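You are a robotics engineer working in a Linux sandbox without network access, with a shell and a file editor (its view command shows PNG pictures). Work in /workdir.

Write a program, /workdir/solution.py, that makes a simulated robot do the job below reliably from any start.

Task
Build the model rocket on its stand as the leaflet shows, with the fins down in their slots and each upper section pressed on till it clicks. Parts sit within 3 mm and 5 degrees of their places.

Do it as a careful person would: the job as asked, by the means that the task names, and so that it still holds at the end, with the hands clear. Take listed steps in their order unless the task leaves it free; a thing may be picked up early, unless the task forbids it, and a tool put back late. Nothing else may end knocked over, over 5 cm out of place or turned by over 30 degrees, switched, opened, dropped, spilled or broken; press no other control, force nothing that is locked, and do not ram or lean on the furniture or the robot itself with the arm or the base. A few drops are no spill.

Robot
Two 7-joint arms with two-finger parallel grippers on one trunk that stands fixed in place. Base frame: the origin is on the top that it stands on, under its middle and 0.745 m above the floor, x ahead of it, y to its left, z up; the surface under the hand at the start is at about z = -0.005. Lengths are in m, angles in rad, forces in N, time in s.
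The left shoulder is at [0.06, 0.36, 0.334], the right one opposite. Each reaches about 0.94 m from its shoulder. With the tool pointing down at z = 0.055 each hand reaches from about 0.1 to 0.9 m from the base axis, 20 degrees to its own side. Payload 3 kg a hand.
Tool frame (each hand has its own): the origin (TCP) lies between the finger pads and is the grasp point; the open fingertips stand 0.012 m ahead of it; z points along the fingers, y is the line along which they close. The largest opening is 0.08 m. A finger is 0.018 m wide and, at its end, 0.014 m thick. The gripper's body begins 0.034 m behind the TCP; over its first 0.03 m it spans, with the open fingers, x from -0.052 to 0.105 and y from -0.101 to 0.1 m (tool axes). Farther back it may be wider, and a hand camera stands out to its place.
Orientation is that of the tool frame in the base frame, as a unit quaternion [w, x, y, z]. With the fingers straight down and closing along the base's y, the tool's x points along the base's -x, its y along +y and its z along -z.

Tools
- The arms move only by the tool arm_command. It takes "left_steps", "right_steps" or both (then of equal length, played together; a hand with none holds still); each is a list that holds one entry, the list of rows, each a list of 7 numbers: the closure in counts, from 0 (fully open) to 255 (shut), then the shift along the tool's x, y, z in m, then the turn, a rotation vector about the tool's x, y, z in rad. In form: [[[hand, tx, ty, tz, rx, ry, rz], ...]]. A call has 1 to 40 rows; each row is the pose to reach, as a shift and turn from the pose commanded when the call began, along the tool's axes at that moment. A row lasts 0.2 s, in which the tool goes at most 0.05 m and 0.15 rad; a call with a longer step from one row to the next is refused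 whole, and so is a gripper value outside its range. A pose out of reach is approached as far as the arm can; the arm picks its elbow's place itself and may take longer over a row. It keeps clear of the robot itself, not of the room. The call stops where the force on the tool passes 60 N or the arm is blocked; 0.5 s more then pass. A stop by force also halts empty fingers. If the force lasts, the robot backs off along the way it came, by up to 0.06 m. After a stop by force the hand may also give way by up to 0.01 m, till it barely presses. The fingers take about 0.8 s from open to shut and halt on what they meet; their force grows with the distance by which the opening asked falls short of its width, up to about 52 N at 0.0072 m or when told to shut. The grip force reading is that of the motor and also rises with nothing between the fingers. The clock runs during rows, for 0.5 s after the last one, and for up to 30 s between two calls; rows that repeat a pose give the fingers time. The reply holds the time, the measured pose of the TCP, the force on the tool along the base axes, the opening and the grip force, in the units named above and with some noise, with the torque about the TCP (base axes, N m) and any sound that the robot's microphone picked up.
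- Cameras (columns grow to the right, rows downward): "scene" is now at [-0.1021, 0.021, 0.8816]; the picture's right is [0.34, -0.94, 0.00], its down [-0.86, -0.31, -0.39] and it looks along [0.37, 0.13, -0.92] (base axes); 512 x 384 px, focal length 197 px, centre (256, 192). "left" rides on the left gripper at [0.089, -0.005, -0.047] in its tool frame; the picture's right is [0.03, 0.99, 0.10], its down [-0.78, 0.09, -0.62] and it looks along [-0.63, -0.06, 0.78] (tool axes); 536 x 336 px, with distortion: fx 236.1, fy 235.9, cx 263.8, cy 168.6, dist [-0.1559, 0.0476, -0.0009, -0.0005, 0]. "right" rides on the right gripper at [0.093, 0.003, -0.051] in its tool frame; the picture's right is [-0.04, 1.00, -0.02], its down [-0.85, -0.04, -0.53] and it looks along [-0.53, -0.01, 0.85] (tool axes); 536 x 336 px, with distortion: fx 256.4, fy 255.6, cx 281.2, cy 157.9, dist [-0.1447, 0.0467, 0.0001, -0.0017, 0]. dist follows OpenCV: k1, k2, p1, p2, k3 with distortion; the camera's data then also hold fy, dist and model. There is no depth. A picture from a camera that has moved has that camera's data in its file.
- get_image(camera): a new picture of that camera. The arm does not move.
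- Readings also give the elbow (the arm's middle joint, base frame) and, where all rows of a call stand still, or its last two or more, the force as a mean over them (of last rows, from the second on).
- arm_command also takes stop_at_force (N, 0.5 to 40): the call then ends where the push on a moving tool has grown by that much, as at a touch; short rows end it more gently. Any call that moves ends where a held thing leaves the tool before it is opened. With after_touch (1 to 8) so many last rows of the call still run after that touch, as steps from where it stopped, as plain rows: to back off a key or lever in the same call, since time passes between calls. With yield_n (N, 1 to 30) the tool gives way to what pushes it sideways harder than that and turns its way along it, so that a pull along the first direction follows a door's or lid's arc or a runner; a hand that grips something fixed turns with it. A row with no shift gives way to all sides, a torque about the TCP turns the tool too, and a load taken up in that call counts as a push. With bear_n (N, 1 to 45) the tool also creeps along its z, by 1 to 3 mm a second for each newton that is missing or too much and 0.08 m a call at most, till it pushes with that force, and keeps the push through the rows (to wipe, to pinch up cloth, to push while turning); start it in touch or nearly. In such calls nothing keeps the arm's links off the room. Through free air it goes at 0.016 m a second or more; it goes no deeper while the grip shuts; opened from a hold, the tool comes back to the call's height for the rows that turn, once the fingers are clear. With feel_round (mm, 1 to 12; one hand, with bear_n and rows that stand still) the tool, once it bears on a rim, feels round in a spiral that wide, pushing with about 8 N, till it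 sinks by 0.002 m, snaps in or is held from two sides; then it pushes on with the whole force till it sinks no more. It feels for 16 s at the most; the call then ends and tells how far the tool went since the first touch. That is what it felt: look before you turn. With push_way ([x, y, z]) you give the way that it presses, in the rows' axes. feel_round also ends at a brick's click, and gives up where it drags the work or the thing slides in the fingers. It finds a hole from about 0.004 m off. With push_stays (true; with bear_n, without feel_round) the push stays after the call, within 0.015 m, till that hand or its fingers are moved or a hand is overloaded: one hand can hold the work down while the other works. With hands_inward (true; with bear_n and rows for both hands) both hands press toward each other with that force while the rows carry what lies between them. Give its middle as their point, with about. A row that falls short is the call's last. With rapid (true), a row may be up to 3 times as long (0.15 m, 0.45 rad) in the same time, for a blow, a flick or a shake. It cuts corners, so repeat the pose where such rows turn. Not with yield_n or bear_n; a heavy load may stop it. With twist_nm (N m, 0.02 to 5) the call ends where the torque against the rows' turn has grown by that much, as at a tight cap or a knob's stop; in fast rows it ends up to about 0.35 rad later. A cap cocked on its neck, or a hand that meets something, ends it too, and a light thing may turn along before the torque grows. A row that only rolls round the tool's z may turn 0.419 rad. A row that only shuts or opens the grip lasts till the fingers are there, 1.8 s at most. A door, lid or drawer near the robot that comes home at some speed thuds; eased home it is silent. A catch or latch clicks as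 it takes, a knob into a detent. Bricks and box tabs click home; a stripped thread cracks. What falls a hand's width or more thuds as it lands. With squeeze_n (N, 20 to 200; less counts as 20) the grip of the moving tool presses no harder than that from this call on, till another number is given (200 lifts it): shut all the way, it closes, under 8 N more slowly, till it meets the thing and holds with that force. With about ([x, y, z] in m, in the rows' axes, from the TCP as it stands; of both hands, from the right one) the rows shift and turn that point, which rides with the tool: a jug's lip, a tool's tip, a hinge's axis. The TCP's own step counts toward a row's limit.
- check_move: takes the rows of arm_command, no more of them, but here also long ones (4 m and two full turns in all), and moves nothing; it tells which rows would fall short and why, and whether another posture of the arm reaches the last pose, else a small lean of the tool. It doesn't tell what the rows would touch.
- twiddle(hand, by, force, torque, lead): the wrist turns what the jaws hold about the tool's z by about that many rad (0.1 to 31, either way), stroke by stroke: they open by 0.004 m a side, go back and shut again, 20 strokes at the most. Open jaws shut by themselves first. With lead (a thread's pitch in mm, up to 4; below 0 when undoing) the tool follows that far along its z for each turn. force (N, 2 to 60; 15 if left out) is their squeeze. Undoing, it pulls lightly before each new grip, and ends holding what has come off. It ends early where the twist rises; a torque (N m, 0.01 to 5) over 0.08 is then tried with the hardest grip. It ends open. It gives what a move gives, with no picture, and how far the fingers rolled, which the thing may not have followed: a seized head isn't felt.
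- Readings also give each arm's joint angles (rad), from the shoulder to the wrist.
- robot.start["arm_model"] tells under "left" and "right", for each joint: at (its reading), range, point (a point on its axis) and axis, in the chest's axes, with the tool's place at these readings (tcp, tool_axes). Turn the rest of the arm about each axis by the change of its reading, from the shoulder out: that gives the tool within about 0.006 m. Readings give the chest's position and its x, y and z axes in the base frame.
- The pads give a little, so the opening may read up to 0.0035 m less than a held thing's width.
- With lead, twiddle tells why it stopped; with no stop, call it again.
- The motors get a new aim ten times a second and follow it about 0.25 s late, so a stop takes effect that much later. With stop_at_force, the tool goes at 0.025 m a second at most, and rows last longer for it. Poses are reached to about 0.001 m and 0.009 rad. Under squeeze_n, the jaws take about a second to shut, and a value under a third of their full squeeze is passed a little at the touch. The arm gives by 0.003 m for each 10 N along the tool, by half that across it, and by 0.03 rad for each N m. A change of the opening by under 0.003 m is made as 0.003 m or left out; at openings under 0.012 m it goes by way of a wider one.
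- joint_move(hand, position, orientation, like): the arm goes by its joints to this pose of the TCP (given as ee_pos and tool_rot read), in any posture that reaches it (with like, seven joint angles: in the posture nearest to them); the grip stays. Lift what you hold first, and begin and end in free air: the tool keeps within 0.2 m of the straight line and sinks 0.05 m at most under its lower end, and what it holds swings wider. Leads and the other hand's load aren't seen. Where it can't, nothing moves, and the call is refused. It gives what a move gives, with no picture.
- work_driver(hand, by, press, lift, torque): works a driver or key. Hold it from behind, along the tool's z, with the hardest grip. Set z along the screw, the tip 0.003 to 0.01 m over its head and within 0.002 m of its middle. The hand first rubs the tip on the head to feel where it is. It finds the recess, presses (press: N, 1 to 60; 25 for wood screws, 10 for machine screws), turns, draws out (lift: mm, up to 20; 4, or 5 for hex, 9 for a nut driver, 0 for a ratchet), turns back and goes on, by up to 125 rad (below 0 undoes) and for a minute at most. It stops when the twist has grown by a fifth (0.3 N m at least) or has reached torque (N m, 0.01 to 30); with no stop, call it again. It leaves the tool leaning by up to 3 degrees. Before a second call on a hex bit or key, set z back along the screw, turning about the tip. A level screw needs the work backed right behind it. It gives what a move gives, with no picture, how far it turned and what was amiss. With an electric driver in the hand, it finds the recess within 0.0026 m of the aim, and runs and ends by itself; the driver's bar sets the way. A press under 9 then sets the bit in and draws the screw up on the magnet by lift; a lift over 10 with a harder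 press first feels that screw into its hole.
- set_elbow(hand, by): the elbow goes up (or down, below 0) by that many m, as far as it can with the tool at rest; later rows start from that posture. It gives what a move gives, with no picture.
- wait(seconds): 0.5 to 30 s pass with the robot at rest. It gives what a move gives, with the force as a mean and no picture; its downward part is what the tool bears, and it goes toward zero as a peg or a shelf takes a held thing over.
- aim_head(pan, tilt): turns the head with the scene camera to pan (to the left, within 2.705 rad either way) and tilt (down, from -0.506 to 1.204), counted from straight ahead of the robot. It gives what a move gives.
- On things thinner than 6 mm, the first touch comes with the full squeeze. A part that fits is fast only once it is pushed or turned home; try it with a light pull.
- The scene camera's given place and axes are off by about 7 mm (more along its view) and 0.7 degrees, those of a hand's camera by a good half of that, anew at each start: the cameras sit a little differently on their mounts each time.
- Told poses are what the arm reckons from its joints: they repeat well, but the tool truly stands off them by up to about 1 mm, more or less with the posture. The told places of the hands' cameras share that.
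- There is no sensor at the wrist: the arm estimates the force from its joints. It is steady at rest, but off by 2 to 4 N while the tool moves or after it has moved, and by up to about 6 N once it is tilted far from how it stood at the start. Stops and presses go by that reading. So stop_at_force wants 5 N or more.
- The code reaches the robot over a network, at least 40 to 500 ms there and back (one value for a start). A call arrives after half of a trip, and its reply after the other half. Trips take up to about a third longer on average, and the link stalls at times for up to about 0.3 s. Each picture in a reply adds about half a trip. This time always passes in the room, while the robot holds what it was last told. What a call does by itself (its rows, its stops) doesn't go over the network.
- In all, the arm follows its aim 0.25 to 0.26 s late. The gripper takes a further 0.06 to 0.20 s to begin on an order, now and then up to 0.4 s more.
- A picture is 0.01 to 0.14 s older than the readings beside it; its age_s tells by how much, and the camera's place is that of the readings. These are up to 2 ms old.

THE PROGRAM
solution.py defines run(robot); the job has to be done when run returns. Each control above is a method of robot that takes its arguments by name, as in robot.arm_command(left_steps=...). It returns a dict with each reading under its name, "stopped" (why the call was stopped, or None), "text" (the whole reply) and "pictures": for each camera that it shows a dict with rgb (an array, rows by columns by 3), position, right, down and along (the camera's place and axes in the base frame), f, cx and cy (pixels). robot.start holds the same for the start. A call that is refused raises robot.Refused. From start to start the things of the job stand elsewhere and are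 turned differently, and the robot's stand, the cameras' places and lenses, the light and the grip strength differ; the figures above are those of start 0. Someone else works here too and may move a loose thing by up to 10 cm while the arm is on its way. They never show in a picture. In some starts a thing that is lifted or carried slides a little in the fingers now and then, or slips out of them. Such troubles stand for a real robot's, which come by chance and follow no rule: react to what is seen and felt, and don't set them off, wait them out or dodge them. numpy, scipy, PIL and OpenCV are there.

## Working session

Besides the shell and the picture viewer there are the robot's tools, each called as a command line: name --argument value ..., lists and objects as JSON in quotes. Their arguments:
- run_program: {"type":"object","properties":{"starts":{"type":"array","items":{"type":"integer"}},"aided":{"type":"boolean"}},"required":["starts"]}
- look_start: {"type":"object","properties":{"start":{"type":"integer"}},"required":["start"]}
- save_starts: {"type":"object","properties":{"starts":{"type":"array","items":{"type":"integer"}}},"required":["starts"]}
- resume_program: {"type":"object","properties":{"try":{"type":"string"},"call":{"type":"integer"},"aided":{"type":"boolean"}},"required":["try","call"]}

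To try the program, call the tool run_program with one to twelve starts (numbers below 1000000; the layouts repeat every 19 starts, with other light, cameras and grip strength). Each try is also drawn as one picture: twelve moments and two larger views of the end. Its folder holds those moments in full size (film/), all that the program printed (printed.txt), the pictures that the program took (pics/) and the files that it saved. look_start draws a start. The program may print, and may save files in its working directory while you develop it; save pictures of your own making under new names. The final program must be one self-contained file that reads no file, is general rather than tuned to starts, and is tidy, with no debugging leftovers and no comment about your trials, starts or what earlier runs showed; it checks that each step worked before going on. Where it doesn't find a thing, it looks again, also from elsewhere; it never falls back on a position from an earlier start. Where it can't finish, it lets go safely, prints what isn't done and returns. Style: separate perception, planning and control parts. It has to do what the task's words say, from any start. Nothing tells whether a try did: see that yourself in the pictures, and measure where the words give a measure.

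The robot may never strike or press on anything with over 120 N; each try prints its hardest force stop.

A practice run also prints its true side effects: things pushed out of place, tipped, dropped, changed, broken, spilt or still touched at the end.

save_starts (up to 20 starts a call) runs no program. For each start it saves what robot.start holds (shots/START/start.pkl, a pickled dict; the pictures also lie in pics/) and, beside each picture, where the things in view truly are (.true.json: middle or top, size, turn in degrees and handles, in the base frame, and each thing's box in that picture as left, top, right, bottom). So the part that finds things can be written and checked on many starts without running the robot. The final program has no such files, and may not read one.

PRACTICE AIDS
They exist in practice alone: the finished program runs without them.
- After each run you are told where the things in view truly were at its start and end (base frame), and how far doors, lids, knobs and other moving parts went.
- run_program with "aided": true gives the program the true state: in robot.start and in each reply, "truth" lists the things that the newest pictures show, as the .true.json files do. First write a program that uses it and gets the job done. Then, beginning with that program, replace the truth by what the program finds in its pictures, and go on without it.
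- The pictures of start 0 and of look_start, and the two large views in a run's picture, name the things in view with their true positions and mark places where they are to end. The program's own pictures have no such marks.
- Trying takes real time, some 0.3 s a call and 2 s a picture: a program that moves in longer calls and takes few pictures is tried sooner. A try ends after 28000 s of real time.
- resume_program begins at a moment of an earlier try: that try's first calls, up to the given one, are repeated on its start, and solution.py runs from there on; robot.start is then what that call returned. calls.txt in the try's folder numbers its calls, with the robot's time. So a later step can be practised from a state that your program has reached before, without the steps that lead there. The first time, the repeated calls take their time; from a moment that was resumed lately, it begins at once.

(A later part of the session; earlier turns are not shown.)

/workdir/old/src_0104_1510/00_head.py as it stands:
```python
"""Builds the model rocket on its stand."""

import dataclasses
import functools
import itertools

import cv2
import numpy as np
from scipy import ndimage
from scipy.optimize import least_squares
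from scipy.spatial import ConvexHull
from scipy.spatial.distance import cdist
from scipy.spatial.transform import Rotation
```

run_program --starts '[1,2,4,5,6,7,8,9]' --aided true

```text
start 1: the program ran to its end; ended at 1150 s after 888 calls; force stops 0; side effects: none; picture: runs/017_start1/film.png
truly, at the start (base frame, m): rocket stand middle [0.254, 0.54, 0.028], turned 13.0 degrees; fin can middle [0.288, 0.749, 0.022], turned -65.0 degrees; rocket fin middle [0.469, 0.379, 0.02], turned -48.0 degrees; rocket fin middle [0.433, 0.347, 0.02], turned -48.0 degrees; rocket fin middle [0.398, 0.316, 0.02], turned -48.0 degrees; body tube middle [0.53, 0.639, 0.013], turned -146.0 degrees; payload bay middle [0.422, 0.539, 0.011], turned -9.0 degrees; nose cone middle [0.497, 0.497, 0.006], turned -99.0 degrees; leaflet middle [0.548, -0.061, 0.117], turned -99.0 degrees; planet carrier middle [0.405, 0.006, 0.004], turned -82.0 degrees; leaflet middle [0.646, 0.379, 0.117], turned -101.0 degrees; fin holder middle [0.434, 0.346, 0.0], turned -138.0 degrees; deck nut middle [0.86, 0.221, -0.002], turned 62.0 degrees
truly, at the end (base frame, m): rocket stand middle [0.254, 0.54, 0.028], turned 13.0 degrees; fin can middle [0.255, 0.54, 0.055], turned 14.0 degrees; rocket fin middle [0.184, 0.572, -0.006], turned 31.0 degrees; rocket fin middle [0.291, 0.529, 0.051], turned -17.0 degrees; rocket fin middle [0.161, 0.695, -0.006], turned 82.0 degrees; body tube middle [0.53, 0.639, 0.013], turned -146.0 degrees; payload bay middle [0.422, 0.539, 0.011], turned -9.0 degrees; nose cone middle [0.497, 0.497, 0.006], turned -99.0 degrees
























































































































































































































































































































































































































































































































































































































































































































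




























































































































































































































































































































































































































































































































































































































































































































































































































































































































































































































































































































































































































































































































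t 1150 cpu 204 calls 740 pics 139 pecks [0, 0]
918 slid fin [-0.3, 1.1, 90.7]
933 Looking again: fin can is not where it was.
959 ['heard: thud']
961 Looking again: fin 3 has slipped out of the fingers.
1082 Looking again: fin can is not where it was.
1086 refused
1086 refused
1086 refused
1109 refused
1109 refused
1109 refused
1115 ['heard: thud']
1116 Looking again: fin 1 has slipped out of the fingers.
1140 Not done: fin 1, fin 3, body tube, payload bay, nose cone not fitted, as no hand can bring the fin to its place.

start 2: the program ran to its end; ended at 944 s after 526 calls; force stops 0; side effects: none; picture: runs/017_start2/film.png
truly, at the start (base frame, m): rocket stand middle [0.212, 0.236, 0.033], turned -12.0 degrees; fin can middle [0.292, -0.188, 0.026], turned -7.0 degrees; rocket fin middle [0.276, -0.252, 0.025], turned 37.0 degrees; rocket fin middle [0.307, -0.292, 0.025], turned 37.0 degrees; rocket fin middle [0.33, -0.338, 0.025], turned 39.0 degrees; body tube middle [0.421, 0.059, 0.018], turned -69.0 degrees; payload bay middle [0.304, -0.031, 0.016], turned -23.0 degrees; nose cone middle [0.227, -0.107, 0.012], turned -57.0 degrees; leaflet middle [0.604, 0.263, 0.122], turned 49.0 degrees; leaflet middle [0.623, -0.173, 0.122], turned -93.0 degrees; leaflet middle [0.606, -0.613, 0.122], turned -109.0 degrees; planet carrier middle [0.419, -0.476, 0.011], turned -140.0 degrees; stub antenna middle [0.83, 0.29, 0.014], turned 93.0 degrees; flight camera middle [0.877, 0.191, 0.008], turned 101.0 degrees; fin holder middle [0.308, -0.291, 0.007], turned -53.0 degrees
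truly, at the end (base frame, m): rocket stand middle [0.212, 0.236, 0.033], turned -12.0 degrees; fin can middle [0.211, 0.236, 0.057], turned -70.0 degrees; rocket fin middle [0.205, 0.201, 0.053], turned -100.0 degrees; rocket fin middle [0.245, 0.247, 0.053], turned 20.0 degrees; rocket fin middle [0.184, 0.258, 0.053], turned 140.0 degrees; body tube middle [0.211, 0.236, 0.12], turned 0.0 degrees; payload bay middle [0.211, 0.236, 0.185], turned -71.0 degrees; nose cone middle [0.211, 0.236, 0.235], turned -50.0 degrees











































































































































































































































































































































































































































































































































































































































































































































































































































































































































































































































































































































































































































































































































































































































































































































































































































































































































































































































































































































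













































































































































































































t 944 cpu 174 calls 475 pics 78 pecks [0, 0, 2, 0, 0, 0, 0]
268 slid fin [-2.3, 2.5, 40.6]
268 refused
288 Looking again: fin can is not where it was.
288 refused
302 refused
319 Looking again: fin can is not where it was.
475 slid fin [1.9, -1.5, 200.5]
596 refused
596 refused
596 refused
618 slid fin [1.5, -3.2, 2.6]
777 slid payload bay [-0.1, 0.8, 61.9]
785 slid payload bay [-0.8, -3.1, -201.8]
937 The rocket is built.

start 4: the program ran to its end; ended at 578 s after 381 calls; force stops 0; side effects: none; picture: runs/017_start4/film.png
truly, at the start (base frame, m): rocket stand middle [0.177, -0.059, 0.03], turned -62.0 degrees; fin can middle [0.312, 0.226, 0.023], turned -29.0 degrees; rocket fin middle [0.347, -0.092, 0.022], turned 16.0 degrees; rocket fin middle [0.365, -0.136, 0.022], turned 17.0 degrees; rocket fin middle [0.379, -0.183, 0.022], turned 15.0 degrees; body tube middle [0.407, 0.017, 0.015], turned 87.0 degrees; payload bay middle [0.333, 0.119, 0.013], turned 31.0 degrees; nose cone middle [0.165, 0.144, 0.008], turned 177.0 degrees; leaflet middle [0.609, -0.032, 0.13], turned -82.0 degrees; planet carrier middle [0.479, -0.345, 0.006], turned -129.0 degrees; ring gear middle [0.355, -0.42, 0.008], turned -82.0 degrees; leaflet middle [0.668, -0.468, 0.13], turned -82.0 degrees; leaflet middle [0.544, 0.406, 0.13], turned 99.0 degrees; fin holder middle [0.362, -0.138, 0.002], turned -74.0 degrees; quadcopter frame middle [0.877, 0.238, 0.01], turned 86.0 degrees; gearbox base middle [0.361, -0.628, 0.024], turned -80.0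 degrees
truly, at the end (base frame, m): rocket stand middle [0.177, -0.059, 0.03], turned -62.0 degrees; fin can middle [0.177, -0.059, 0.056], turned 61.0 degrees; rocket fin middle [0.144, -0.041, 0.052], turned 151.0 degrees; rocket fin middle [0.209, -0.039, 0.052], turned 31.0 degrees; rocket fin middle [0.177, -0.096, 0.052], turned -89.0 degrees; body tube middle [0.177, -0.059, 0.123], turned 30.0 degrees; payload bay middle [0.177, -0.059, 0.191], turned 10.0 degrees; nose cone middle [0.177, -0.059, 0.245], turned 0.0 degrees






























































































































































































































































































































































































































































































































































































































































































































































































































































































































































































































































































































































































































































































































































































































































































































































































































































































































































































































































































































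
















































































































































































































































































































































































































































































































































































t 578 cpu 107 calls 351 pics 66 pecks [0, 2, 0, 2, 0, 0, 0]
572 The rocket is built.

start 5: the program did not end by itself; ended at 363 s after 239 calls; force stops 0; side effects: rk tube is still touched; picture: runs/017_start5/film.png
truly, at the start (base frame, m): rocket stand middle [0.146, -0.122, 0.026], turned -5.0 degrees; fin can middle [0.28, 0.206, 0.019], turned 155.0 degrees; rocket fin middle [0.352, -0.1, 0.017], turned 11.0 degrees; rocket fin middle [0.361, -0.15, 0.017], turned 11.0 degrees; rocket fin middle [0.37, -0.199, 0.017], turned 11.0 degrees; body tube middle [0.183, 0.039, 0.011], turned -135.0 degrees; payload bay middle [0.414, -0.002, 0.009], turned 132.0 degrees; nose cone middle [0.362, 0.092, 0.004], turned -119.0 degrees; planet carrier middle [0.483, -0.514, 0.003], turned -96.0 degrees; leaflet middle [0.612, -0.096, 0.118], turned -77.0 degrees; ring gear middle [0.35, -0.537, 0.006], turned -78.0 degrees; leaflet middle [0.672, -0.536, 0.118], turned -78.0 degrees; gearbox bridge middle [0.502, -0.712, -0.006], turned -33.0 degrees; gearbox base middle [0.359, -0.747, 0.021], turned -62.0 degrees; deck plate middle [0.876, -0.064, 0.009], turned 160.0 degrees; deck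 trestle middle [0.876, -0.064, -0.004], turned 70.0 degrees
truly, at the end (base frame, m): rocket stand middle [0.146, -0.122, 0.026], turned -5.0 degrees; fin can middle [0.145, -0.122, 0.051], turned 171.0 degrees; rocket fin middle [0.117, -0.099, 0.047], turned 141.0 degrees; rocket fin middle [0.139, -0.157, 0.047], turned -99.0 degrees; body tube middle [0.145, -0.122, 0.168], turned 0.0 degrees; payload bay middle [0.414, -0.002, 0.009], turned 132.0 degrees; nose cone middle [0.362, 0.092, 0.004], turned -119.0 degrees
28
 224.1 on_rocket 28 fin 3 ('h -0.2 like 1.54', [-0.6, 0.0])
 224.1 === CHOOSE call 142 fin 2 left lean -2 hold 0.3 cost 1.1 fin can 0s
 228.2 track 29 fin 2 True [0.7, 0.5, 1.1] [0.0, 0.0, 0.3] like 1.34
 232.2 track 30 fin 2 True [-0.6, -0.1, 1.0] [-0.0, -0.0, 0.0] like 1.31
 240.3 in_hand 31 fin  [0.3, 0.2, 0.5] [-0.3, -0.2, 0.1] clar 1.43 w 0.0036
 246.3 in_hand 32 fin  [0.3, 0.2, 0.5] [-0.3, -0.2, 0.1] clar 1.34 w 0.0036
 249.8 in_hand 33 fin  [0.3, 0.2, 0.5] [-0.3, -0.2, 0.1] clar 1.36 w 0.0036
 249.8 track 34 fin can True [0.1, 0.7, 0.3] [-0.0, 0.1, 0.3] like 1.27
 253.3 in_hand 35 fin  [0.2, 0.2, 0.5] [-0.3, -0.3, 0.1] clar 1.40 w 0.0036
 253.3 track 36 fin can True [-0.1, 0.1, -0.1] [-0.0, 0.2, -0.0] like 1.27
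 259.6 in_hand 37 fin  [0.4, 0.1, 0.5] [-0.3, -0.2, 0.1] clar 1.32 w 0.0036
 259.6 track 38 fin can True [-0.1, -0.0, -0.2] [0.0, 0.0, -0.0] like 1.33
 259.6   peck [0.8, -0.9, -0.1] seen [0.9, -0.7, 0.2] miss [0.6, 0.8, 0.0]
 264.5   entered [-0.6, -0.1, -6.8]
 271.7    stop {'speed': 0.01, 'stop_at_force': 8} [0.3, -0.7, 8.1] [1.  1.4 1.2]
 271.7   lowered [0.0, 0.1, 0.1]
 278.6 track 39 stand True [-1.3, -0.8, 1.2] [-0.0, 0.0, -0.0] like 1.17
 278.6 on_rocket 40 fin 2 ('h -0.6 like 1.48', [1.4, 0.1])
 278.6 === CHOOSE call 181 fin 1 left lean -2 hold 0.3 cost 1.5 fin can 0s
 285.5 track 41 fin 1 True [1.0, 0.1, 0.9] [0.0, 0.0, 0.1] like 1.31
 289.5 track 42 fin 1 True [-0.5, -0.2, 0.7] [0.0, -0.0, 0.0] like 1.30
 297.7 in_hand 43 fin  [0.1, 0.1, 0.2] [0.0, -0.2, 0.0] clar 1.42 w 0.004
 308.5 in_hand 44 fin  [0.5, 0.1, -0.2] [0.0, -0.1, 0.0] clar 1.44 w 0.004
 312.0 in_hand 45 fin  [0.5, 0.1, -0.2] [0.0, -0.1, 0.0] clar 1.42 w 0.004
 312.0 track 46 fin can True [1.4, -0.4, 0.2] [0.1, 0.0, 0.0] like 1.36
 315.2 in_hand 47 fin  [0.5, 0.1, -0.2] [0.0, -0.1, 0.0] clar 1.43 w 0.004
 315.2 track 48 fin can True [0.1, -0.1, -0.2] [0.1, -0.0, -0.0] like 1.29
 319.3   entered [-0.0, 0.3, -6.3]
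 326.6    stop {'speed': 0.01, 'stop_at_force': 8} [-0.3, -0.3, 8.2] [ 1.4  2.  -2.4]
 326.6   lowered [-0.3, -0.2, 0.2]
 333.0 track 49 stand True [0.3, 0.9, 1.9] [0.0, -0.1, 0.0] like 1.17
 333.0 on_rocket 50 fin 1 ('h -0.1 like 1.47', [-0.8, -0.7])
 333.0 === CHOOSE call 216 body tube left lean -65 hold 0.0 cost 1.6 fin can 0s
 342.2 track 51 body tube True [0.0, 0.6, 2.5] [0.1, -0.1, -0.1] like 1.50
 346.2 track 52 body tube True [0.1, 0.3, 0.1] [0.1, -0.1, 0.0] like 1.52
 354.3 in_hand 53 body tube  [0.1, 0.1, 1.0] [0.0, -0.6, -0.0] clar 1.40 w 0.0404

start 6: the simulator could not run this start; take another

start 7: the simulator could not run this start; take another

start 8: the simulator could not run this start; take another

start 9: the simulator could not run this start; take another
```

```bash
cd /workdir; ls; ls runs | tail -20; wc -l src/*.py dev/*.py; df -h /workdir /tmp | head; free -m
```

```text
dev
old
pics
runs
shots
solution.py
src
start0
v
009_start2
009_start3
009_start5
009_start8
010_start0
011_start0
011_start4
012_start0
013_start0
014_start0
016_start0
016_start3
017_start1
017_start2
017_start4
017_start5
017_start6
017_start7
017_start8
017_start9
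    14 src/00_head.py
   114 src/10_geometry.py
   141 src/20_shapes.py
   183 src/21_models.py
   172 src/22_views.py
    56 src/23_calib.py
    57 src/24_fit.py
   227 src/25_find.py
   166 src/26_scene.py
    96 src/40_kin.py
   267 src/42_space.py
   283 src/44_plan.py
   146 src/60_arm.py
   146 src/64_body.py
   325 src/70_job.py
   141 dev/cal.py
    83 dev/collect.py
    48 dev/e1.py
    72 dev/ex.py
    16 dev/fz.py
   423 dev/k.py
    43 dev/lib0.py
    40 dev/load.py
    11 dev/mont.py
     7 dev/r0.py
    26 dev/r1.py
    18 dev/selfm.py
     9 dev/show.py
     4 dev/sub.py
    10 dev/t1.py
    19 dev/t2.py
     9 dev/t3.py
    14 dev/t4.py
    18 dev/t5.py
     9 dev/t6.py
    16 dev/t7.py
     6 dev/t8.py
    10 dev/t9.py
    40 dev/tp.py
    13 dev/tq.py
    99 dev/trace.py
    11 dev/x0.py
    11 dev/z.py
    14 dev/zoom.py
  3633 total
Filesystem      Size  Used Avail Use% Mounted on
/dev/vda        252G  2.4G   79G   3% /
/dev/vda        252G  2.4G   79G   3% /
               total        used        free      shared  buff/cache   available
Mem:            3984         343        3596          13         267        3641
Swap:              0           0           0
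```

```bash
cd /workdir; cat src/70_job.py
```

```text
# ======================================================================================
# CONTROL: joining a held part to the rocket
# ======================================================================================

class Joiner:
    """Brings the part in an arm's hand from above its place down into the rocket."""

    PECKS = 25
    ENTRY = 0.0065   # a part that sinks that far past the rim of its base has entered

    def __init__(self, body, arm, station):
        self.body, self.scene, self.arm, self.load = body, body.scene, arm, arm.load
        self.kind, self.like = PARTS[arm.load.name], station.part
        self.joint = JOINTS[self.kind]
        self.depth = self.joint.depth * MM * self.scene.size

    @property
    def mouth(self):
        """The part's pose as it is about to enter."""
        return raised(self.scene.seat(self.kind, self.like), self.depth)

    def tool_over(self, gap):
        return raised(self.mouth, gap) @ inv(self.load.seen.pose)

    def offset(self, tool):
        """Where the part's foot is from the mouth, for that pose of the tool."""
        return (tool @ self.load.seen.pose - self.mouth)[:3, 3]

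    def look(self, earlier=()):
        view = self.body.look(self.arm)
        if not self.scene.track(self.joint.base.name, [*earlier, view]):
            raise Moved(self.joint.base.name)
        return view

    def line_up(self):
        views = []
        for gap in (0.022, 0.006):
            if not self.arm.move(self.tool_over(gap), stop_at_force=8):
                raise Trouble(f"{self.load.name} has met something above its place")
            views.append(self.look(views))

    def miss_in_touch(self):
        """How far the part is off sideways while it rests on the rim, which settles how far off the camera it is."""
        view = self.look()
        offset, ray = self.offset(view.tool), unit(self.mouth[:3, 3] - view.eye)
        return (offset - ray * ray[2] * offset[2] / (ray[2] ** 2 + 0.13)) * [1, 1, 0]

    def enter(self):
        """Lowers the part gently; where it lands on the rim, lifts it and tries the next likeliest spot."""
        arm, play = self.arm, (0.4 if self.kind is FIN else 1.4) * MM
        spots = lattice([4 * play, 4 * play, 0], play / 3)
        belief = (1 + (norm(spots) / play) ** 2) ** -2.0
        target, goal = spots[0], self.tool_over(0)
        for _ in range(self.PECKS):
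            arm.move(raised(goal, 0.003))
            arm.move(raised(goal, -self.ENTRY), speed=0.006, stop_at_force=6 if self.kind is FIN else 11)
            if self.offset(arm.tool)[2] < -0.6 * self.ENTRY:
                return
            miss = self.miss_in_touch()
            belief *= 1 - 0.9 * np.exp(-(norm(spots - miss) / play) ** 4)
            foot = (self.offset(arm.aim) + 0.8 * (target - miss) - target) * [1, 1, 0]
            target = spots[(np.exp(-(cdist(spots, spots) / play) ** 2) @ belief).argmax()]
            goal = shift(foot + target) @ self.tool_over(0)
            arm.move(raised(arm.aim, 0.003))
        raise Trouble(f"{self.load.name} does not go in")

    def lower(self):
        """Guides the part down till it stops."""
        for force in (8, 10, 12):
            way = self.depth + self.offset(self.arm.aim)[2] + 0.008
            if self.arm.move(raised(self.arm.aim, -way), speed=0.01, stop_at_force=force):
                raise Trouble(f"{self.load.name} has met no seat")
            if self.depth + self.offset(self.arm.tool)[2] < 0.0035:
                return

    def back_out(self):
        self.arm.move(raised(self.arm.aim, HOVER - self.offset(self.arm.aim)[2]), speed=0.04)


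def press(arm):
    """Pushes down harder and harder till something clicks; False if nothing does."""
    clicks = arm.clicks
    for force in (20, 32, 40):
        if arm.move(raised(arm.aim, -0.018), speed=0.006, stop_at_force=force) or arm.clicks > clicks:
            return arm.clicks > clicks
    touch, resting = arm.aim, arm.force[2]
    for depth in np.arange(5, 19) * MM:
        if not arm.move(raised(touch, -depth), speed=0.01) or arm.clicks > clicks or arm.force[2] - resting > 48:
            break
    arm.move(touch, speed=0.03)
    return arm.clicks > clicks


# ======================================================================================
# CONTROL: the job
# ======================================================================================

class Builder:
    """Builds the rocket part by part, in the leaflet's order."""

    ATTEMPTS = 9

    def __init__(self, robot):
        self.body = Body(robot)
        self.arms, self.scene, self.planner = self.body.arms, self.body.scene, self.body.planner

    def build(self):
        self.body.explore()
        for kind in PARTS.values():
            self.planner.failures.clear()
            if not any(self.attempt(kind) for _ in range(self.ATTEMPTS)):
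                raise Stuck(f"the {kind.name} could not be fitted")

    def attempt(self, kind):
        """One go at fitting a part of that kind; True if it is in the rocket afterwards."""
        name, station, berth = self.choose(kind)
        arm, clicks = self.arms[station.side], self.arms[station.side].clicks
        try:
            self.take(arm, name, station)
            if berth.base is None:
                self.put_down(arm, berth)
                return False
            self.join(arm)
            self.let_go(arm)
        except Moved as moved:
            print(f"Looking again: {moved}.")
            self.set_aside(arm)
            return False
        except Dropped as dropped:
            print(f"Looking again: {dropped}.")
            self.let_go(arm)
        except Trouble as trouble:
            print(f"Trying another way: {trouble}.")
            self.planner.failures.append(station)
            self.set_aside(arm)
            return False
        return self.confirm(name, arm.clicks > clicks)

    def choose(self, kind):
        """Which part to take next, from which station, and where to bring it."""
        names = self.scene.loose(kind)
        for name in (STAND.name, *names):
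            self.body.search(name)
        berth = self.planner.berth(kind)
        stations = {self.planner.pick(name, berth): name for name in names}
        if cheapest(stations):
            return stations[cheapest(stations)], cheapest(stations), berth
        for name in names:
            stopover = self.planner.stopover(name, berth)
            station = stopover and self.planner.pick(name, stopover)
            if station:
                return name, station, stopover
        raise Stuck(f"no hand can bring the {kind.name} to its place")

    def reach(self, arm, name, station):
        """Brings the open hand to the station, keeping the part in view on the way."""
        hold = inv(self.scene.things[name].pose) @ station.tool
        arm.grip(station.hold.opening)
        self.body.travel(arm, station.back)
        if not arm.reaches(station.tool):
            raise Trouble(f"the {arm.side} arm does not reach {name}")
        views = []
        for back in (0.035, 0.0):
            views.append(arm.look())
            if not self.scene.track(name, views):
                self.scene.lose(name)
                raise Moved(name)
            goal = self.scene.things[name].pose @ hold
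            if (abs(to_step(inv(station.tool) @ goal)) > [0.008] * 3 + [0.12] * 3).any():
                raise Moved(name)
            arm.move(*[goal @ shift(0, 0, -back - lead) for lead in (0.03, 0)], stop_at_force=8)
            if norm((arm.tool - goal)[:3, 3]) > back + 0.003:
                raise Trouble(f"the hand has met something before {name}")

    def take(self, arm, name, station):
        """Grips the part, lifts it and sees how it lies in the fingers."""
        hold = station.hold
        self.reach(arm, name, station)
        part = self.scene.things[name]
        arm.grip(0.0)
        if abs(arm.width - hold.width + MM) > 2 * MM + 0.1 * hold.width:
            raise Trouble(f"the fingers have not closed on {name}")
        self.scene.things.pop(name)
        part = between_pads(part.at(inv(arm.tool) @ part.pose), hold)
        arm.load = Load(name, hold, part, part)
        arm.move(raised(arm.aim, 0.015), speed=0.03)
        arm.move(raised(arm.aim, HOVER + 0.005))
        self.body.look(arm)

    def carry(self, arm, berth):
        """Brings the held part over one of the berth's poses and returns that station."""
        load = arm.load
        for _ in range(4):
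            hold = dataclasses.replace(load.hold, pose=inv(load.seen.pose))
            station = self.planner.place(arm.side, load.name, hold, berth)
            if station is None:
                break
            self.body.travel(arm, station.high)
            self.body.look(arm)
            slid = (abs(to_step(load.seen.pose @ hold.pose)) > [0.004] * 3 + [0.06] * 3).any()
            if not slid and arm.reaches(station.tool):
                return station
            if not slid:
                self.planner.failures.append(station)
        raise Trouble(f"{load.name} cannot be brought there as it is held")

    def join(self, arm):
        """Fits the held part into the rocket, pressing it on if it is one that clicks."""
        kind, clicks = PARTS[arm.load.name], arm.clicks
        for last in (False, False, True):
            joiner = Joiner(self.body, arm, self.carry(arm, self.planner.berth(kind)))
            try:
                joiner.line_up()
                joiner.enter()
                joiner.lower()
                break
            except Dropped:
                raise
            except Trouble as trouble:
                joiner.back_out()
                if last or not isinstance(trouble, Moved):
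                    raise
                print(f"Looking again: {trouble}.")
                self.body.close_views(STAND.name, self.body.look_at)
        if JOINTS[kind].clicks and arm.clicks == clicks:
            press(arm)

    def put_down(self, arm, berth):
        station = self.carry(arm, berth)
        arm.move(raised(station.tool, 0.008), stop_at_force=8)
        arm.move(raised(station.tool, -0.006), speed=0.008, stop_at_force=5)
        self.let_go(arm)

    def let_go(self, arm):
        """Opens the fingers and draws the hand back. The part is noted where it was held."""
        load, arm.load = arm.load, None
        self.scene.things[load.name] = load.seen.at(arm.tool @ load.seen.pose)
        arm.grip(load.hold.opening)
        self.draw_back(arm)

    def draw_back(self, arm):
        """Moves the hand back along its fingers, as far as the stand-off if there is room."""
        tools = np.array([arm.aim @ shift(0, 0, -back) for back in np.linspace(0, STAND_OFF, 6)])
        q = arm.kin.follow(np.tile(arm.q, (len(tools), 1)), tools, 3)
        room = self.body.space(arm).clearance(q)
        free = np.cumprod((room >= min(room[0] - MM, 2 * MM)) & (arm.kin.slack(q) > 0.05))
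        if room[0] < Router.ROOM and free.sum() > 1:
            arm.move(tools[free.sum() - 1], speed=0.06)

    def set_aside(self, arm):
        """Frees the hand after a failure: a part that it still holds goes onto the table."""
        if arm.load is None:
            arm.grip(max(arm.opening, min(arm.width + 0.012, arm.FULL_OPENING)))
            self.draw_back(arm)
            return
        name = arm.load.name
        poses = self.planner.resting_poses(name, PARTS[name].rests, arm.tool[:3, 3])
        try:
            self.put_down(arm, Berth(poses.reshape(-1, 4, 4)))
        except Dropped:
            self.let_go(arm)
            self.scene.lose(name)

    def inspect(self, name):
        """Looks for the part on the rocket; its height over its place, or None if it is not there."""
        scene, part, views = self.scene, self.scene.things[name], []
        target = part.at(scene.seat(part.kind, part.pose)).middle
        if norm((part.middle - target)[:2]) > 0.03:
            return None
        for count in (1, 2):
            views += self.body.look_at(target, 0.19, count, lambda way: way[2] < 0.85 and (
                part.kind is not FIN or abs(way @ part.pose[:3, 1]) > 0.35))
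            scene.track(STAND.name, views)
            found = views and scene.on_rocket(name, views)
            if found:
                scene.things[name] = found[0]
                return found[1]
        return None

    def confirm(self, name, clicked):
        """Checks that a part that was let go sits in the rocket, and pushes it home if need be."""
        loose = JOINTS[PARTS[name]].clicks and not clicked
        for _ in range(3):
            height = self.inspect(name)
            if height is None:
                self.scene.lose(name)
                return False
            if height < 0.0025 and not loose:
                self.scene.built.append(name)
                return True
            loose &= not self.push_home(name)
        return False

    def push_home(self, name):
        """Pushes down a part that sits too high; tells whether it clicked."""
        station = self.planner.push(name)
        if station is None:
            return False
        arm = self.arms[station.side]
        clicks = arm.clicks
        self.reach(arm, name, station)
        arm.grip(0.0)
        arm.move(raised(arm.aim, -0.06), speed=0.01, stop_at_force=12)
        if JOINTS[PARTS[name]].clicks and arm.clicks == clicks:
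            press(arm)
        arm.grip(station.hold.opening)
        self.draw_back(arm)
        return arm.clicks > clicks

    def withdraw(self):
        for arm in self.arms.values():
            if arm.load:
                self.set_aside(arm)
            self.body.park(arm)


def run(robot):
    builder = Builder(robot)
    try:
        builder.build()
        print("The rocket is built.")
    except (Trouble, Stuck) as trouble:
        left = [name for name in PARTS if name not in builder.scene.built]
        print(f"Not done: {', '.join(left)} not fitted, as {trouble}.")
    builder.withdraw()
```

```bash
cd /workdir; cat src/00_head.py src/10_geometry.py src/20_shapes.py src/21_models.py
```

```text
"""Builds the model rocket on its stand."""

import collections
import dataclasses
import functools
import itertools
import re

import cv2
import numpy as np
from scipy.spatial import ConvexHull
from scipy.spatial.distance import cdist
from scipy.spatial.transform import Rotation

# ======================================================================================
# Geometry helpers. A pose is a 4 x 4 matrix; most helpers also take stacks of poses.
# ======================================================================================

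UP = np.array([0.0, 0.0, 1.0])
SIDES = ("left", "right")
THIRD = 2 * np.pi / 3


def other(side):
    return "right" if side == "left" else "left"


def unit(v):
    v = np.asarray(v, float)
    return v / np.maximum(np.linalg.norm(v, axis=-1, keepdims=True), 1e-12)


def norm(v):
    return np.linalg.norm(v, axis=-1)


def wrap(angle, period=2 * np.pi):
    return (angle + period / 2) % period - period / 2


def pose(rotation=None, position=(0, 0, 0)):
    T = np.eye(4)
    if rotation is not None:
        T[:3, :3] = rotation
    T[:3, 3] = position
    return T


def shift(*offset):
    return pose(None, offset[0] if len(offset) == 1 else offset)


def raised(T, height):
    return shift(0, 0, height) @ T


def turn(axis, angle):
    """Turn about the axis 'x', 'y' or 'z'; an array of angles gives a stack."""
    angle = np.asarray(angle, float)
    i, j = {"x": (1, 2), "y": (2, 0), "z": (0, 1)}[axis]
    T = np.zeros(angle.shape + (4, 4))
    T[...] = np.eye(4)
    T[..., i, i] = T[..., j, j] = np.cos(angle)
    T[..., j, i] = np.sin(angle)
    T[..., i, j] = -T[..., j, i]
    return T


def inv(T):
    out = np.zeros_like(T)
    out[..., :3, :3] = np.swapaxes(T[..., :3, :3], -1, -2)
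    out[..., :3, 3] = -(out[..., :3, :3] @ T[..., :3, 3:])[..., 0]
    out[..., 3, 3] = 1
    return out


def apply(T, points):
    return np.asarray(points, float) @ T[:3, :3].T + T[:3, 3]


def from_step(step):
    """Pose of a shift (first three numbers) and a rotation vector (last three)."""
    return pose(cv2.Rodrigues(np.asarray(step[3:6], float))[0], step[:3])


def to_step(T):
    return np.r_[T[:3, 3], Rotation.from_matrix(T[:3, :3]).as_rotvec()]


def between(A, B, step, angle):
    """Poses on the straight way from A to B, at most that far apart; B is the last."""
    way = to_step(inv(A) @ B)
    count = max(1, int(np.ceil(max(norm(way[:3]) / step, norm(way[3:]) / angle))))
    return [A @ from_step(way * (i + 1) / count) for i in range(count)]


def frame(z, x_hint, position=(0, 0, 0)):
    """Pose with that z axis whose x axis lies nearest to the hint."""
    z = unit(z)
    y = np.cross(z, x_hint)
    y = unit(y if norm(y) > 1e-6 else np.cross(z, np.roll(x_hint, 1)))
    return pose(np.stack([np.cross(y, z), y, z], 1), position)


def aligned(T, like):
    """The pose T, turned about its own z axis to match the other one best."""
    return frame(T[:3, 2], like[:3, 0], T[:3, 3])


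def heading(angle):
    return np.array([np.cos(angle), np.sin(angle), 0.0])


def bearing(v):
    return np.arctan2(v[1], v[0])


def angle_between(a, b):
    return np.arccos(np.clip(np.sum(unit(a) * unit(b), -1), -1, 1))


def lattice(reach, step):
    """Offsets on a grid that reaches so far along x, y and z, the smallest first."""
    axes = [np.arange(-round(r / step), round(r / step) + 1) * step for r in reach]
    offsets = np.stack(np.meshgrid(*axes, indexing="ij"), -1).reshape(-1, 3)
    return offsets[np.argsort(norm(offsets), kind="stable")]


# ======================================================================================
# PERCEPTION: shapes. A shape gives points on its edges and tells what it hides.
# ======================================================================================

MM = 0.001


def along_lines(lines, spacing):
    """Points and directions along straight lines, keeping off their ends."""
    points, ways = [np.zeros((0, 3))], [np.zeros((0, 3))]
    for a, b in np.asarray(lines, float):
        count = max(1, int(norm(b - a) / spacing + 0.37))
        points.append(a + (b - a) * ((np.arange(count) + 1) / (count + 1))[:, None])
        ways.append(np.tile(unit(b - a), (count, 1)))
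    return np.vstack(points), np.vstack(ways)


def loop_lines(corners):
    return list(zip(corners, np.roll(corners, -1, 0)))


def prism(outline, axis, low, high):
    """The two end faces of a convex outline drawn out along an axis."""
    return [np.insert(np.array(outline, float), axis, level, 1) for level in (low, high)]


def box(xs, ys, zs):
    return prism([(xs[0], ys[0]), (xs[1], ys[0]), (xs[1], ys[1]), (xs[0], ys[1])], 2, *zs)


class Blocks:
    """A shape made of convex prisms."""

    def __init__(self, prisms, spacing, lines=None):
        self.prisms = prisms
        self.corners = np.array([corner for faces in prisms for corner in np.vstack(faces)])
        self.planes = [np.unique(ConvexHull(np.vstack(faces)).equations.round(9), axis=0)
                       for faces in prisms]
        if lines is None:
            lines = [line for a, b in prisms for line in loop_lines(a) + loop_lines(b) + list(zip(a, b))]
        self.points, self.ways = along_lines(lines, spacing)

    def edges(self, eye):
        return self.points, self.ways, np.ones(len(self.points), bool)

    def hides(self, points, eye, grown):
        """Whether the shape, grown by that much, lies between each point and the eye."""
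        hidden = np.zeros(len(points), bool)
        for planes in self.planes:
            start = points @ planes[:, :3].T + planes[:, 3] - grown
            rate = (eye - points) @ planes[:, :3].T + 1e-12
            cross = -start / rate
            hidden |= np.where(rate < 0, cross, 0).max(1) < np.where(rate > 0, cross, 1).min(1)
        return hidden


class Turned:
    """A shape turned round its z axis. The side and the rings are (radius, height) pairs."""

    def __init__(self, side, rings, bore=(0.0, 0.0), spacing=1.5 * MM):
        self.side, self.bore = np.array(side, float), bore
        self.radius, self.height = self.side.max(0)
        round_about = np.arange(24) * np.pi / 12
        self.corners = np.vstack([self.ring(r, z, round_about)[0] for r, z in side])
        parts = [self.ring(r, z, np.linspace(0, 2 * np.pi, min(120, int(2 * np.pi * r / spacing)), False))
                 for r, z in rings]
        self.points, self.ways = (np.vstack(column) for column in zip(*parts))
        flank = [((r, 0, z), (r2, 0, z2)) for (r, z), (r2, z2) in zip(side, side[1:]) if z2 - z > 0.5 * MM]
        self.flank = along_lines(flank, spacing)

    @staticmethod
    def ring(radius, height, angles):
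        c, s = np.cos(angles), np.sin(angles)
        return np.c_[radius * c, radius * s, np.full(len(c), height)], np.c_[-s, c, 0 * c]

    def edges(self, eye):
        (r, _, z), (dr, _, dz) = self.flank[0].T, self.flank[1].T
        cosine = (r + dr / dz * (eye[2] - z)) / max(norm(eye[:2]), 1e-9)
        points, ways, valid = [self.points], [self.ways], [np.ones(len(self.points), bool)]
        for sign in (1, -1):
            angle = bearing(eye) + sign * np.arccos(np.clip(cosine, -1, 1))
            points.append(np.c_[r * np.cos(angle), r * np.sin(angle), z])
            ways.append(np.c_[dr * np.cos(angle), dr * np.sin(angle), dz])
            valid.append(abs(cosine) < 0.95)
        return np.vstack(points), np.vstack(ways), np.concatenate(valid)

    def radius_at(self, z):
        return np.interp(z, self.side[:, 1], self.side[:, 0])

    def contains(self, points, grown):
        r, z = norm(points[..., :2]), points[..., 2]
        inside = (z > -grown) & (z < self.height + grown) & (r < self.radius_at(z - grown) + grown)
        return inside & ((r > self.bore[0] - grown) | (z > self.bore[1] - grown))

    def hides(self, points, eye, grown):
        rays = unit(eye - points)
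        offset = points - UP * self.height / 2
        nearest = -np.sum(offset * rays, 1)
        size = np.hypot(self.radius, self.height / 2) + abs(grown)
        half = np.sqrt(np.maximum(size ** 2 - norm(offset) ** 2 + nearest ** 2, 0))
        first, last = np.maximum(nearest - half, 0), np.minimum(nearest + half, norm(eye - points))
        near = last > first
        steps = first[near, None] + (last - first)[near, None] * np.linspace(0.02, 1, 50) ** 1.4
        hidden = np.zeros(len(points), bool)
        hidden[near] = self.contains(points[near, None] + rays[near, None] * steps[..., None], grown).any(1)
        return hidden


class SlottedCan(Turned):
    """The fin can: three T-slots run down from its top, the first along its x axis."""

    def __init__(self, radius, shoulder, spigot, height, bore, back, lip, pocket, neck, floor):
        side = [(radius, 0), (radius, shoulder), (spigot, shoulder + 1e-6), (spigot, height)]
        super().__init__(side, side + [(bore, height)], (bore, 1.0), 1.2 * MM)
        self.back, self.lip, self.pocket, self.neck, self.floor = back, lip, pocket, neck, floor
        whole = ~self.in_slot(self.points, -0.7 * MM)
        mouth, rim = np.sqrt(spigot ** 2 - neck ** 2), np.sqrt(radius ** 2 - neck ** 2)
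        top = [(mouth, neck), (lip, neck), (lip, pocket), (back, pocket)]
        top = [(x, y, height) for x, y in top + [(x, -y) for x, y in top[::-1]]]
        down = [line for y in (neck, -neck) for line in (
            ((mouth, y, height), (mouth, y, shoulder)), ((mouth, y, shoulder), (rim, y, shoulder)),
            ((rim, y, shoulder), (rim, y, floor)))]
        points, ways = (np.vstack(column) for column in zip(
            along_lines(list(zip(top, top[1:])), 0.9 * MM), along_lines(down, 2 * MM)))
        thirds = turn("z", np.arange(3) * THIRD)
        self.points = np.vstack([self.points[whole]] + [apply(T, points) for T in thirds])
        self.ways = np.vstack([self.ways[whole]] + [apply(T, ways) for T in thirds])

    def in_slot(self, points, grown):
        angle = wrap(np.arctan2(points[..., 1], points[..., 0]), THIRD)
        r = norm(points[..., :2])
        x, y = r * np.cos(angle), abs(r * np.sin(angle))
        width = np.where(x < self.lip - grown, self.pocket, self.neck) - grown
        return (x > self.back + grown) & (y < width) & (points[..., 2] > self.floor)

    def contains(self, points, grown):
        inside = super().contains(points, grown)
        inside[inside] = ~self.in_slot(points[inside], grown)
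        return inside


# ======================================================================================
# PERCEPTION: the things of the job, in mm at their nominal size
# ======================================================================================

def mm(values):
    return np.array(values, float) * MM


def finger_shape(opening):
    outlines = ([(0, 12), (14, 12), (15, -6), (0, -6)],
                [(8, -6), (17, -6), (27, -24), (27, -36), (17, -36), (15, -20)])
    return Blocks([prism((mm(outline) + [opening / 2, 0]) * [sign, 1], 0, -9.5 * MM, 9.5 * MM)
                   for outline in outlines for sign in (1, -1)], 1.0, [])


def pad_lines(opening):
    """The sharp borders of the finger pads that the hand's own camera sees."""
    lines = mm([((9, 9.3, -5.5), (9, 9.27, 7)), ((8, 7.8, -6), (-8, 7.8, -6)),
                ((7, 1, 11.15), (7, 7, 11.15)), ((-9, 1, -5.25), (-9, 7, -5.25))]) + [0, opening / 2, 0]
    return Blocks([], 0.6 * MM, np.vstack([lines, lines * [1, -1, 1]]))


def fin_shape():
    """A fin: the back of its bead lies along z, its lower edge along x. The bead's foot tapers."""
    plate = [(4.2, 0), (50.7, 0), (50.7, 15.8), (12.6, 40), (4.2, 40)]
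    lines = [((x, -y, z), (x, y, z)) for x, y, z in (
        (1.2, 2.7, 0), (0, 3.9, 3), (0, 3.9, 40), (50.7, 2, 0), (50.7, 2, 15.8))]
    for t, b, tip in ((2.07, 3.9, 2.7), (-2.07, -3.9, -2.7)):
        chain = [(x, t, z) for x, z in plate] + [(4.2, b, 40), (0, b, 40), (0, b, 3), (1.2, tip, 0)]
        lines += list(zip(chain, chain[1:])) + [((4.2, b, 3), (4.2, b, 40))]
    bead = box(*mm([(0, 4.2), (-3.9, 3.9), (3, 40)]))
    blade = prism(mm(plate + [(1.2, 40), (1.2, 0)]), 1, *mm([-2.07, 2.07]))
    return Blocks([bead, blade], 1.2 * MM, mm(lines))


def turned(side, rings, bore=(0, 0)):
    return Turned(mm(side), mm(rings), mm(bore))


def lying(height, tilt):
    return shift(0, 0, height * MM) @ turn("y", np.radians(tilt))


def holder_shape():
    """The fin holder: a bar along x, cut by three slots."""
    blocks = [box(*mm([ends, (-17, 17), (0, 17.4)]))
              for ends in ((-70, -52.4), (-47.6, -2.4), (2.4, 47.6), (52.4, 70))]
    return Blocks([box(*mm([(-70, 70), (-17, 17), (0, 17.4)]))], 3 * MM,
                  [line for _, top in blocks for line in loop_lines(top)])


def easel_shape():
    """A leaflet: a board that leans back over its base plate, the front edge on -y."""
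    board = [(-210, -96, 2), (210, -96, 2), (210, 57, 265), (-210, 57, 265)]
    plate = [(210, -96, 2), (210, 96, 2), (-210, 96, 2), (-210, -96, 2)]
    prisms = [prism(mm([(-96, 2), (-92, 0), (60, 263), (57, 265)]), 0, -0.21, 0.21),
              prism(mm([(-92, 0), (94, 0), (22, 195)]), 0, -0.15, 0.15),
              box((-0.21, 0.21), (-0.096, 0.096), (0, 0.002))]
    return Blocks(prisms, 12 * MM, mm(loop_lines(board) + loop_lines(plate)[:3]))


@dataclasses.dataclass(eq=False)
class Kind:
    """A kind of thing.

    clarity is the share of its edges that show from afar. It has its colour at the spots; those
    of a turned shape turn to face the camera. girth bounds the radius of the coloured patch round
    the first spot. rests are the poses in which it can lie on a table, the usual one first."""

    name: str
    shape: object
    clarity: float = 1.0
    colour: str = None
    spots: np.ndarray = None
    girth: tuple = None
    rests: tuple = (np.eye(4),)


def on_axis(*heights):
    return mm([(0, 0, z) for z in heights])


STAND = Kind("stand", turned(
    [(60.2, 0), (60.2, 14.9), (12.8, 14.91), (12.8, 30.9), (6.9, 30.91), (6.9, 70.1), (5.6, 71.9)],
    [(60.2, 2.2), (60.2, 14.9), (12.8, 15.8), (13, 30.9), (6.9, 30.9), (6.9, 70.1), (5.6, 71.9)]), 0.6)
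CAN = Kind("fin can", SlottedCan(*mm([21, 46.8, 18, 58.9, 7.2, 11.1, 16, 4.25, 2.4, 6])),
           0.52, "black", mm([(0, 0, 20), (20, 0, 10), (20, 0, 30), (0, 0, 58)]), (4, 32),
           (np.eye(4), lying(21, 90)))
FIN = Kind("fin", fin_shape(), 0.6, "red",
           mm([(17, 0, 17), (3, 0, 35), (3, 0, 20), (15, 0, 30), (40, 0, 15)]),
           (5, 22), (np.eye(4), *shift(0, 0, 3.9 * MM) @ turn("y", 0.04) @ turn("x", [np.pi / 2, -np.pi / 2])))
TUBE = Kind("body tube", turned(
    [(21.15, 0), (21.15, 85), (16.4, 85.01), (16.4, 96.8)],
    [(21.15, z) for z in (0, 58.2, 67.9, 71.2, 74, 85)] + [(18.5, 0), (16.4, 85), (16.4, 96.8)], (18.4, 14)),
    0.58, "red", mm([(21, 0, 63), (18, 10, 63), (18, -10, 63)]), (1.5, 11), (lying(21, 90), np.eye(4)))
BAY = Kind("payload bay", turned(
    [(20.6, 0), (21, 0.4), (21, 22.8), (16, 42.9), (16, 50.6), (13, 50.61), (13, 60.4)],
    [(21, 0.4), (16.9, 0), (16, 50.6), (13, 50.6), (13, 60.4)], (16.9, 14)),
    0.55, "blue", on_axis(22, 5, 35, 45, 55), (10, 30), (lying(24, 100), lying(21, 90), np.eye(4)))
CONE = Kind("nose cone", turned(
    [(15.95, 0), (15.95, 19), (15.4, 27), (13.7, 38), (11.5, 48), (8.5, 57), (5.3, 62.5), (2, 65.5)],
    [(15.9, 0), (13.6, 0)], (13.6, 12)),
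    0.75, "red", on_axis(20, 4, 32, 45, 57), (9, 24), (lying(16.3, 94), np.eye(4)))
HOLDER = Kind("fin holder", holder_shape(), 0.6, "wood",
              mm([(25, 0, 16)] + [(x, y, 16) for x in (-63, -25, 25, 63) for y in (-9, 9)]), (7, 28))
LEAFLET = Kind("leaflet", easel_shape(), 0.6, "paper",
               mm([(x, -96 + 154 * t, 265 * t) for x in range(-195, 200, 78) for t in (.07, .35, .65, .93)]))


@dataclasses.dataclass
class Joint:
    """A part slides down onto its base by depth, till its origin is at seat; both are in mm."""

    base: Kind
    seat: tuple
    depth: float
    clicks: bool = False


JOINTS = {CAN: Joint(STAND, (0, 0, 31), 41),
          FIN: Joint(CAN, (11.48, 0, 5.5), 53.4),
          TUBE: Joint(CAN, (0, 0, 46.8), 12.1, True),
          BAY: Joint(TUBE, (0, 0, 85), 12, True),
          CONE: Joint(BAY, (0, 0, 50.7), 10, True)}


@dataclasses.dataclass(eq=False)
class Thing:
    """A thing of some kind at a pose; size is its ratio to the nominal size."""

    kind: Kind
    pose: np.ndarray
    size: float = 1.0

    def scaled(self):
        return self.pose @ np.diag([self.size] * 3 + [1])

    @property
    def corners(self):
        return apply(self.scaled, self.kind.shape.corners)

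    def middle(self):
        corners = self.kind.shape.corners
        return apply(self.scaled, (corners.min(0) + corners.max(0)) / 2)

    def reach(self):
        """The radius of a ball round the middle that holds the thing."""
        return norm(np.ptp(self.kind.shape.corners, axis=0)) * self.size / 2

    @property
    def stands_round(self):
        return isinstance(self.kind.shape, Turned) and abs(self.pose[2, 2]) > 0.7

    def local(self, points):
        """The points in the frame of the thing's nominal shape."""
        return apply(inv(self.pose), points) / self.size

    def at(self, T):
        return Thing(self.kind, T, self.size)

    def place(self, *nominal_mm):
        """The pose of a point of the thing, given in mm at the nominal size."""
        return self.pose @ shift(mm(nominal_mm) * self.size)


@functools.lru_cache(maxsize=None)
def fingers(opening_mm):
    return Kind("fingers", finger_shape(opening_mm * MM))


def trunk(shoulders):
    """The robot's mast and the feet of its arms, as things that hide the table."""
    foot = Kind("robot", Blocks([box((-.16, .1), (-.097, .097), (-.01, 0)),
                                 box((-.13, .06), (-.06, .06), (0, .14)),
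                                 box((-.05, .05), (-.05, .05), (0, .39))], 1.0, []))
    mast = Kind("robot", Blocks([box((-.045, .045), (-.045, .045), (-.01, .05)),
                                 prism([(-.03, .1), (.02, .1), (-.14, .85), (-.19, .85)], 1, -.02, .02)], 1.0, []))
    return [Thing(mast, np.eye(4))] + [Thing(foot, shift(x, y, 0)) for x, y, _ in shoulders]
```

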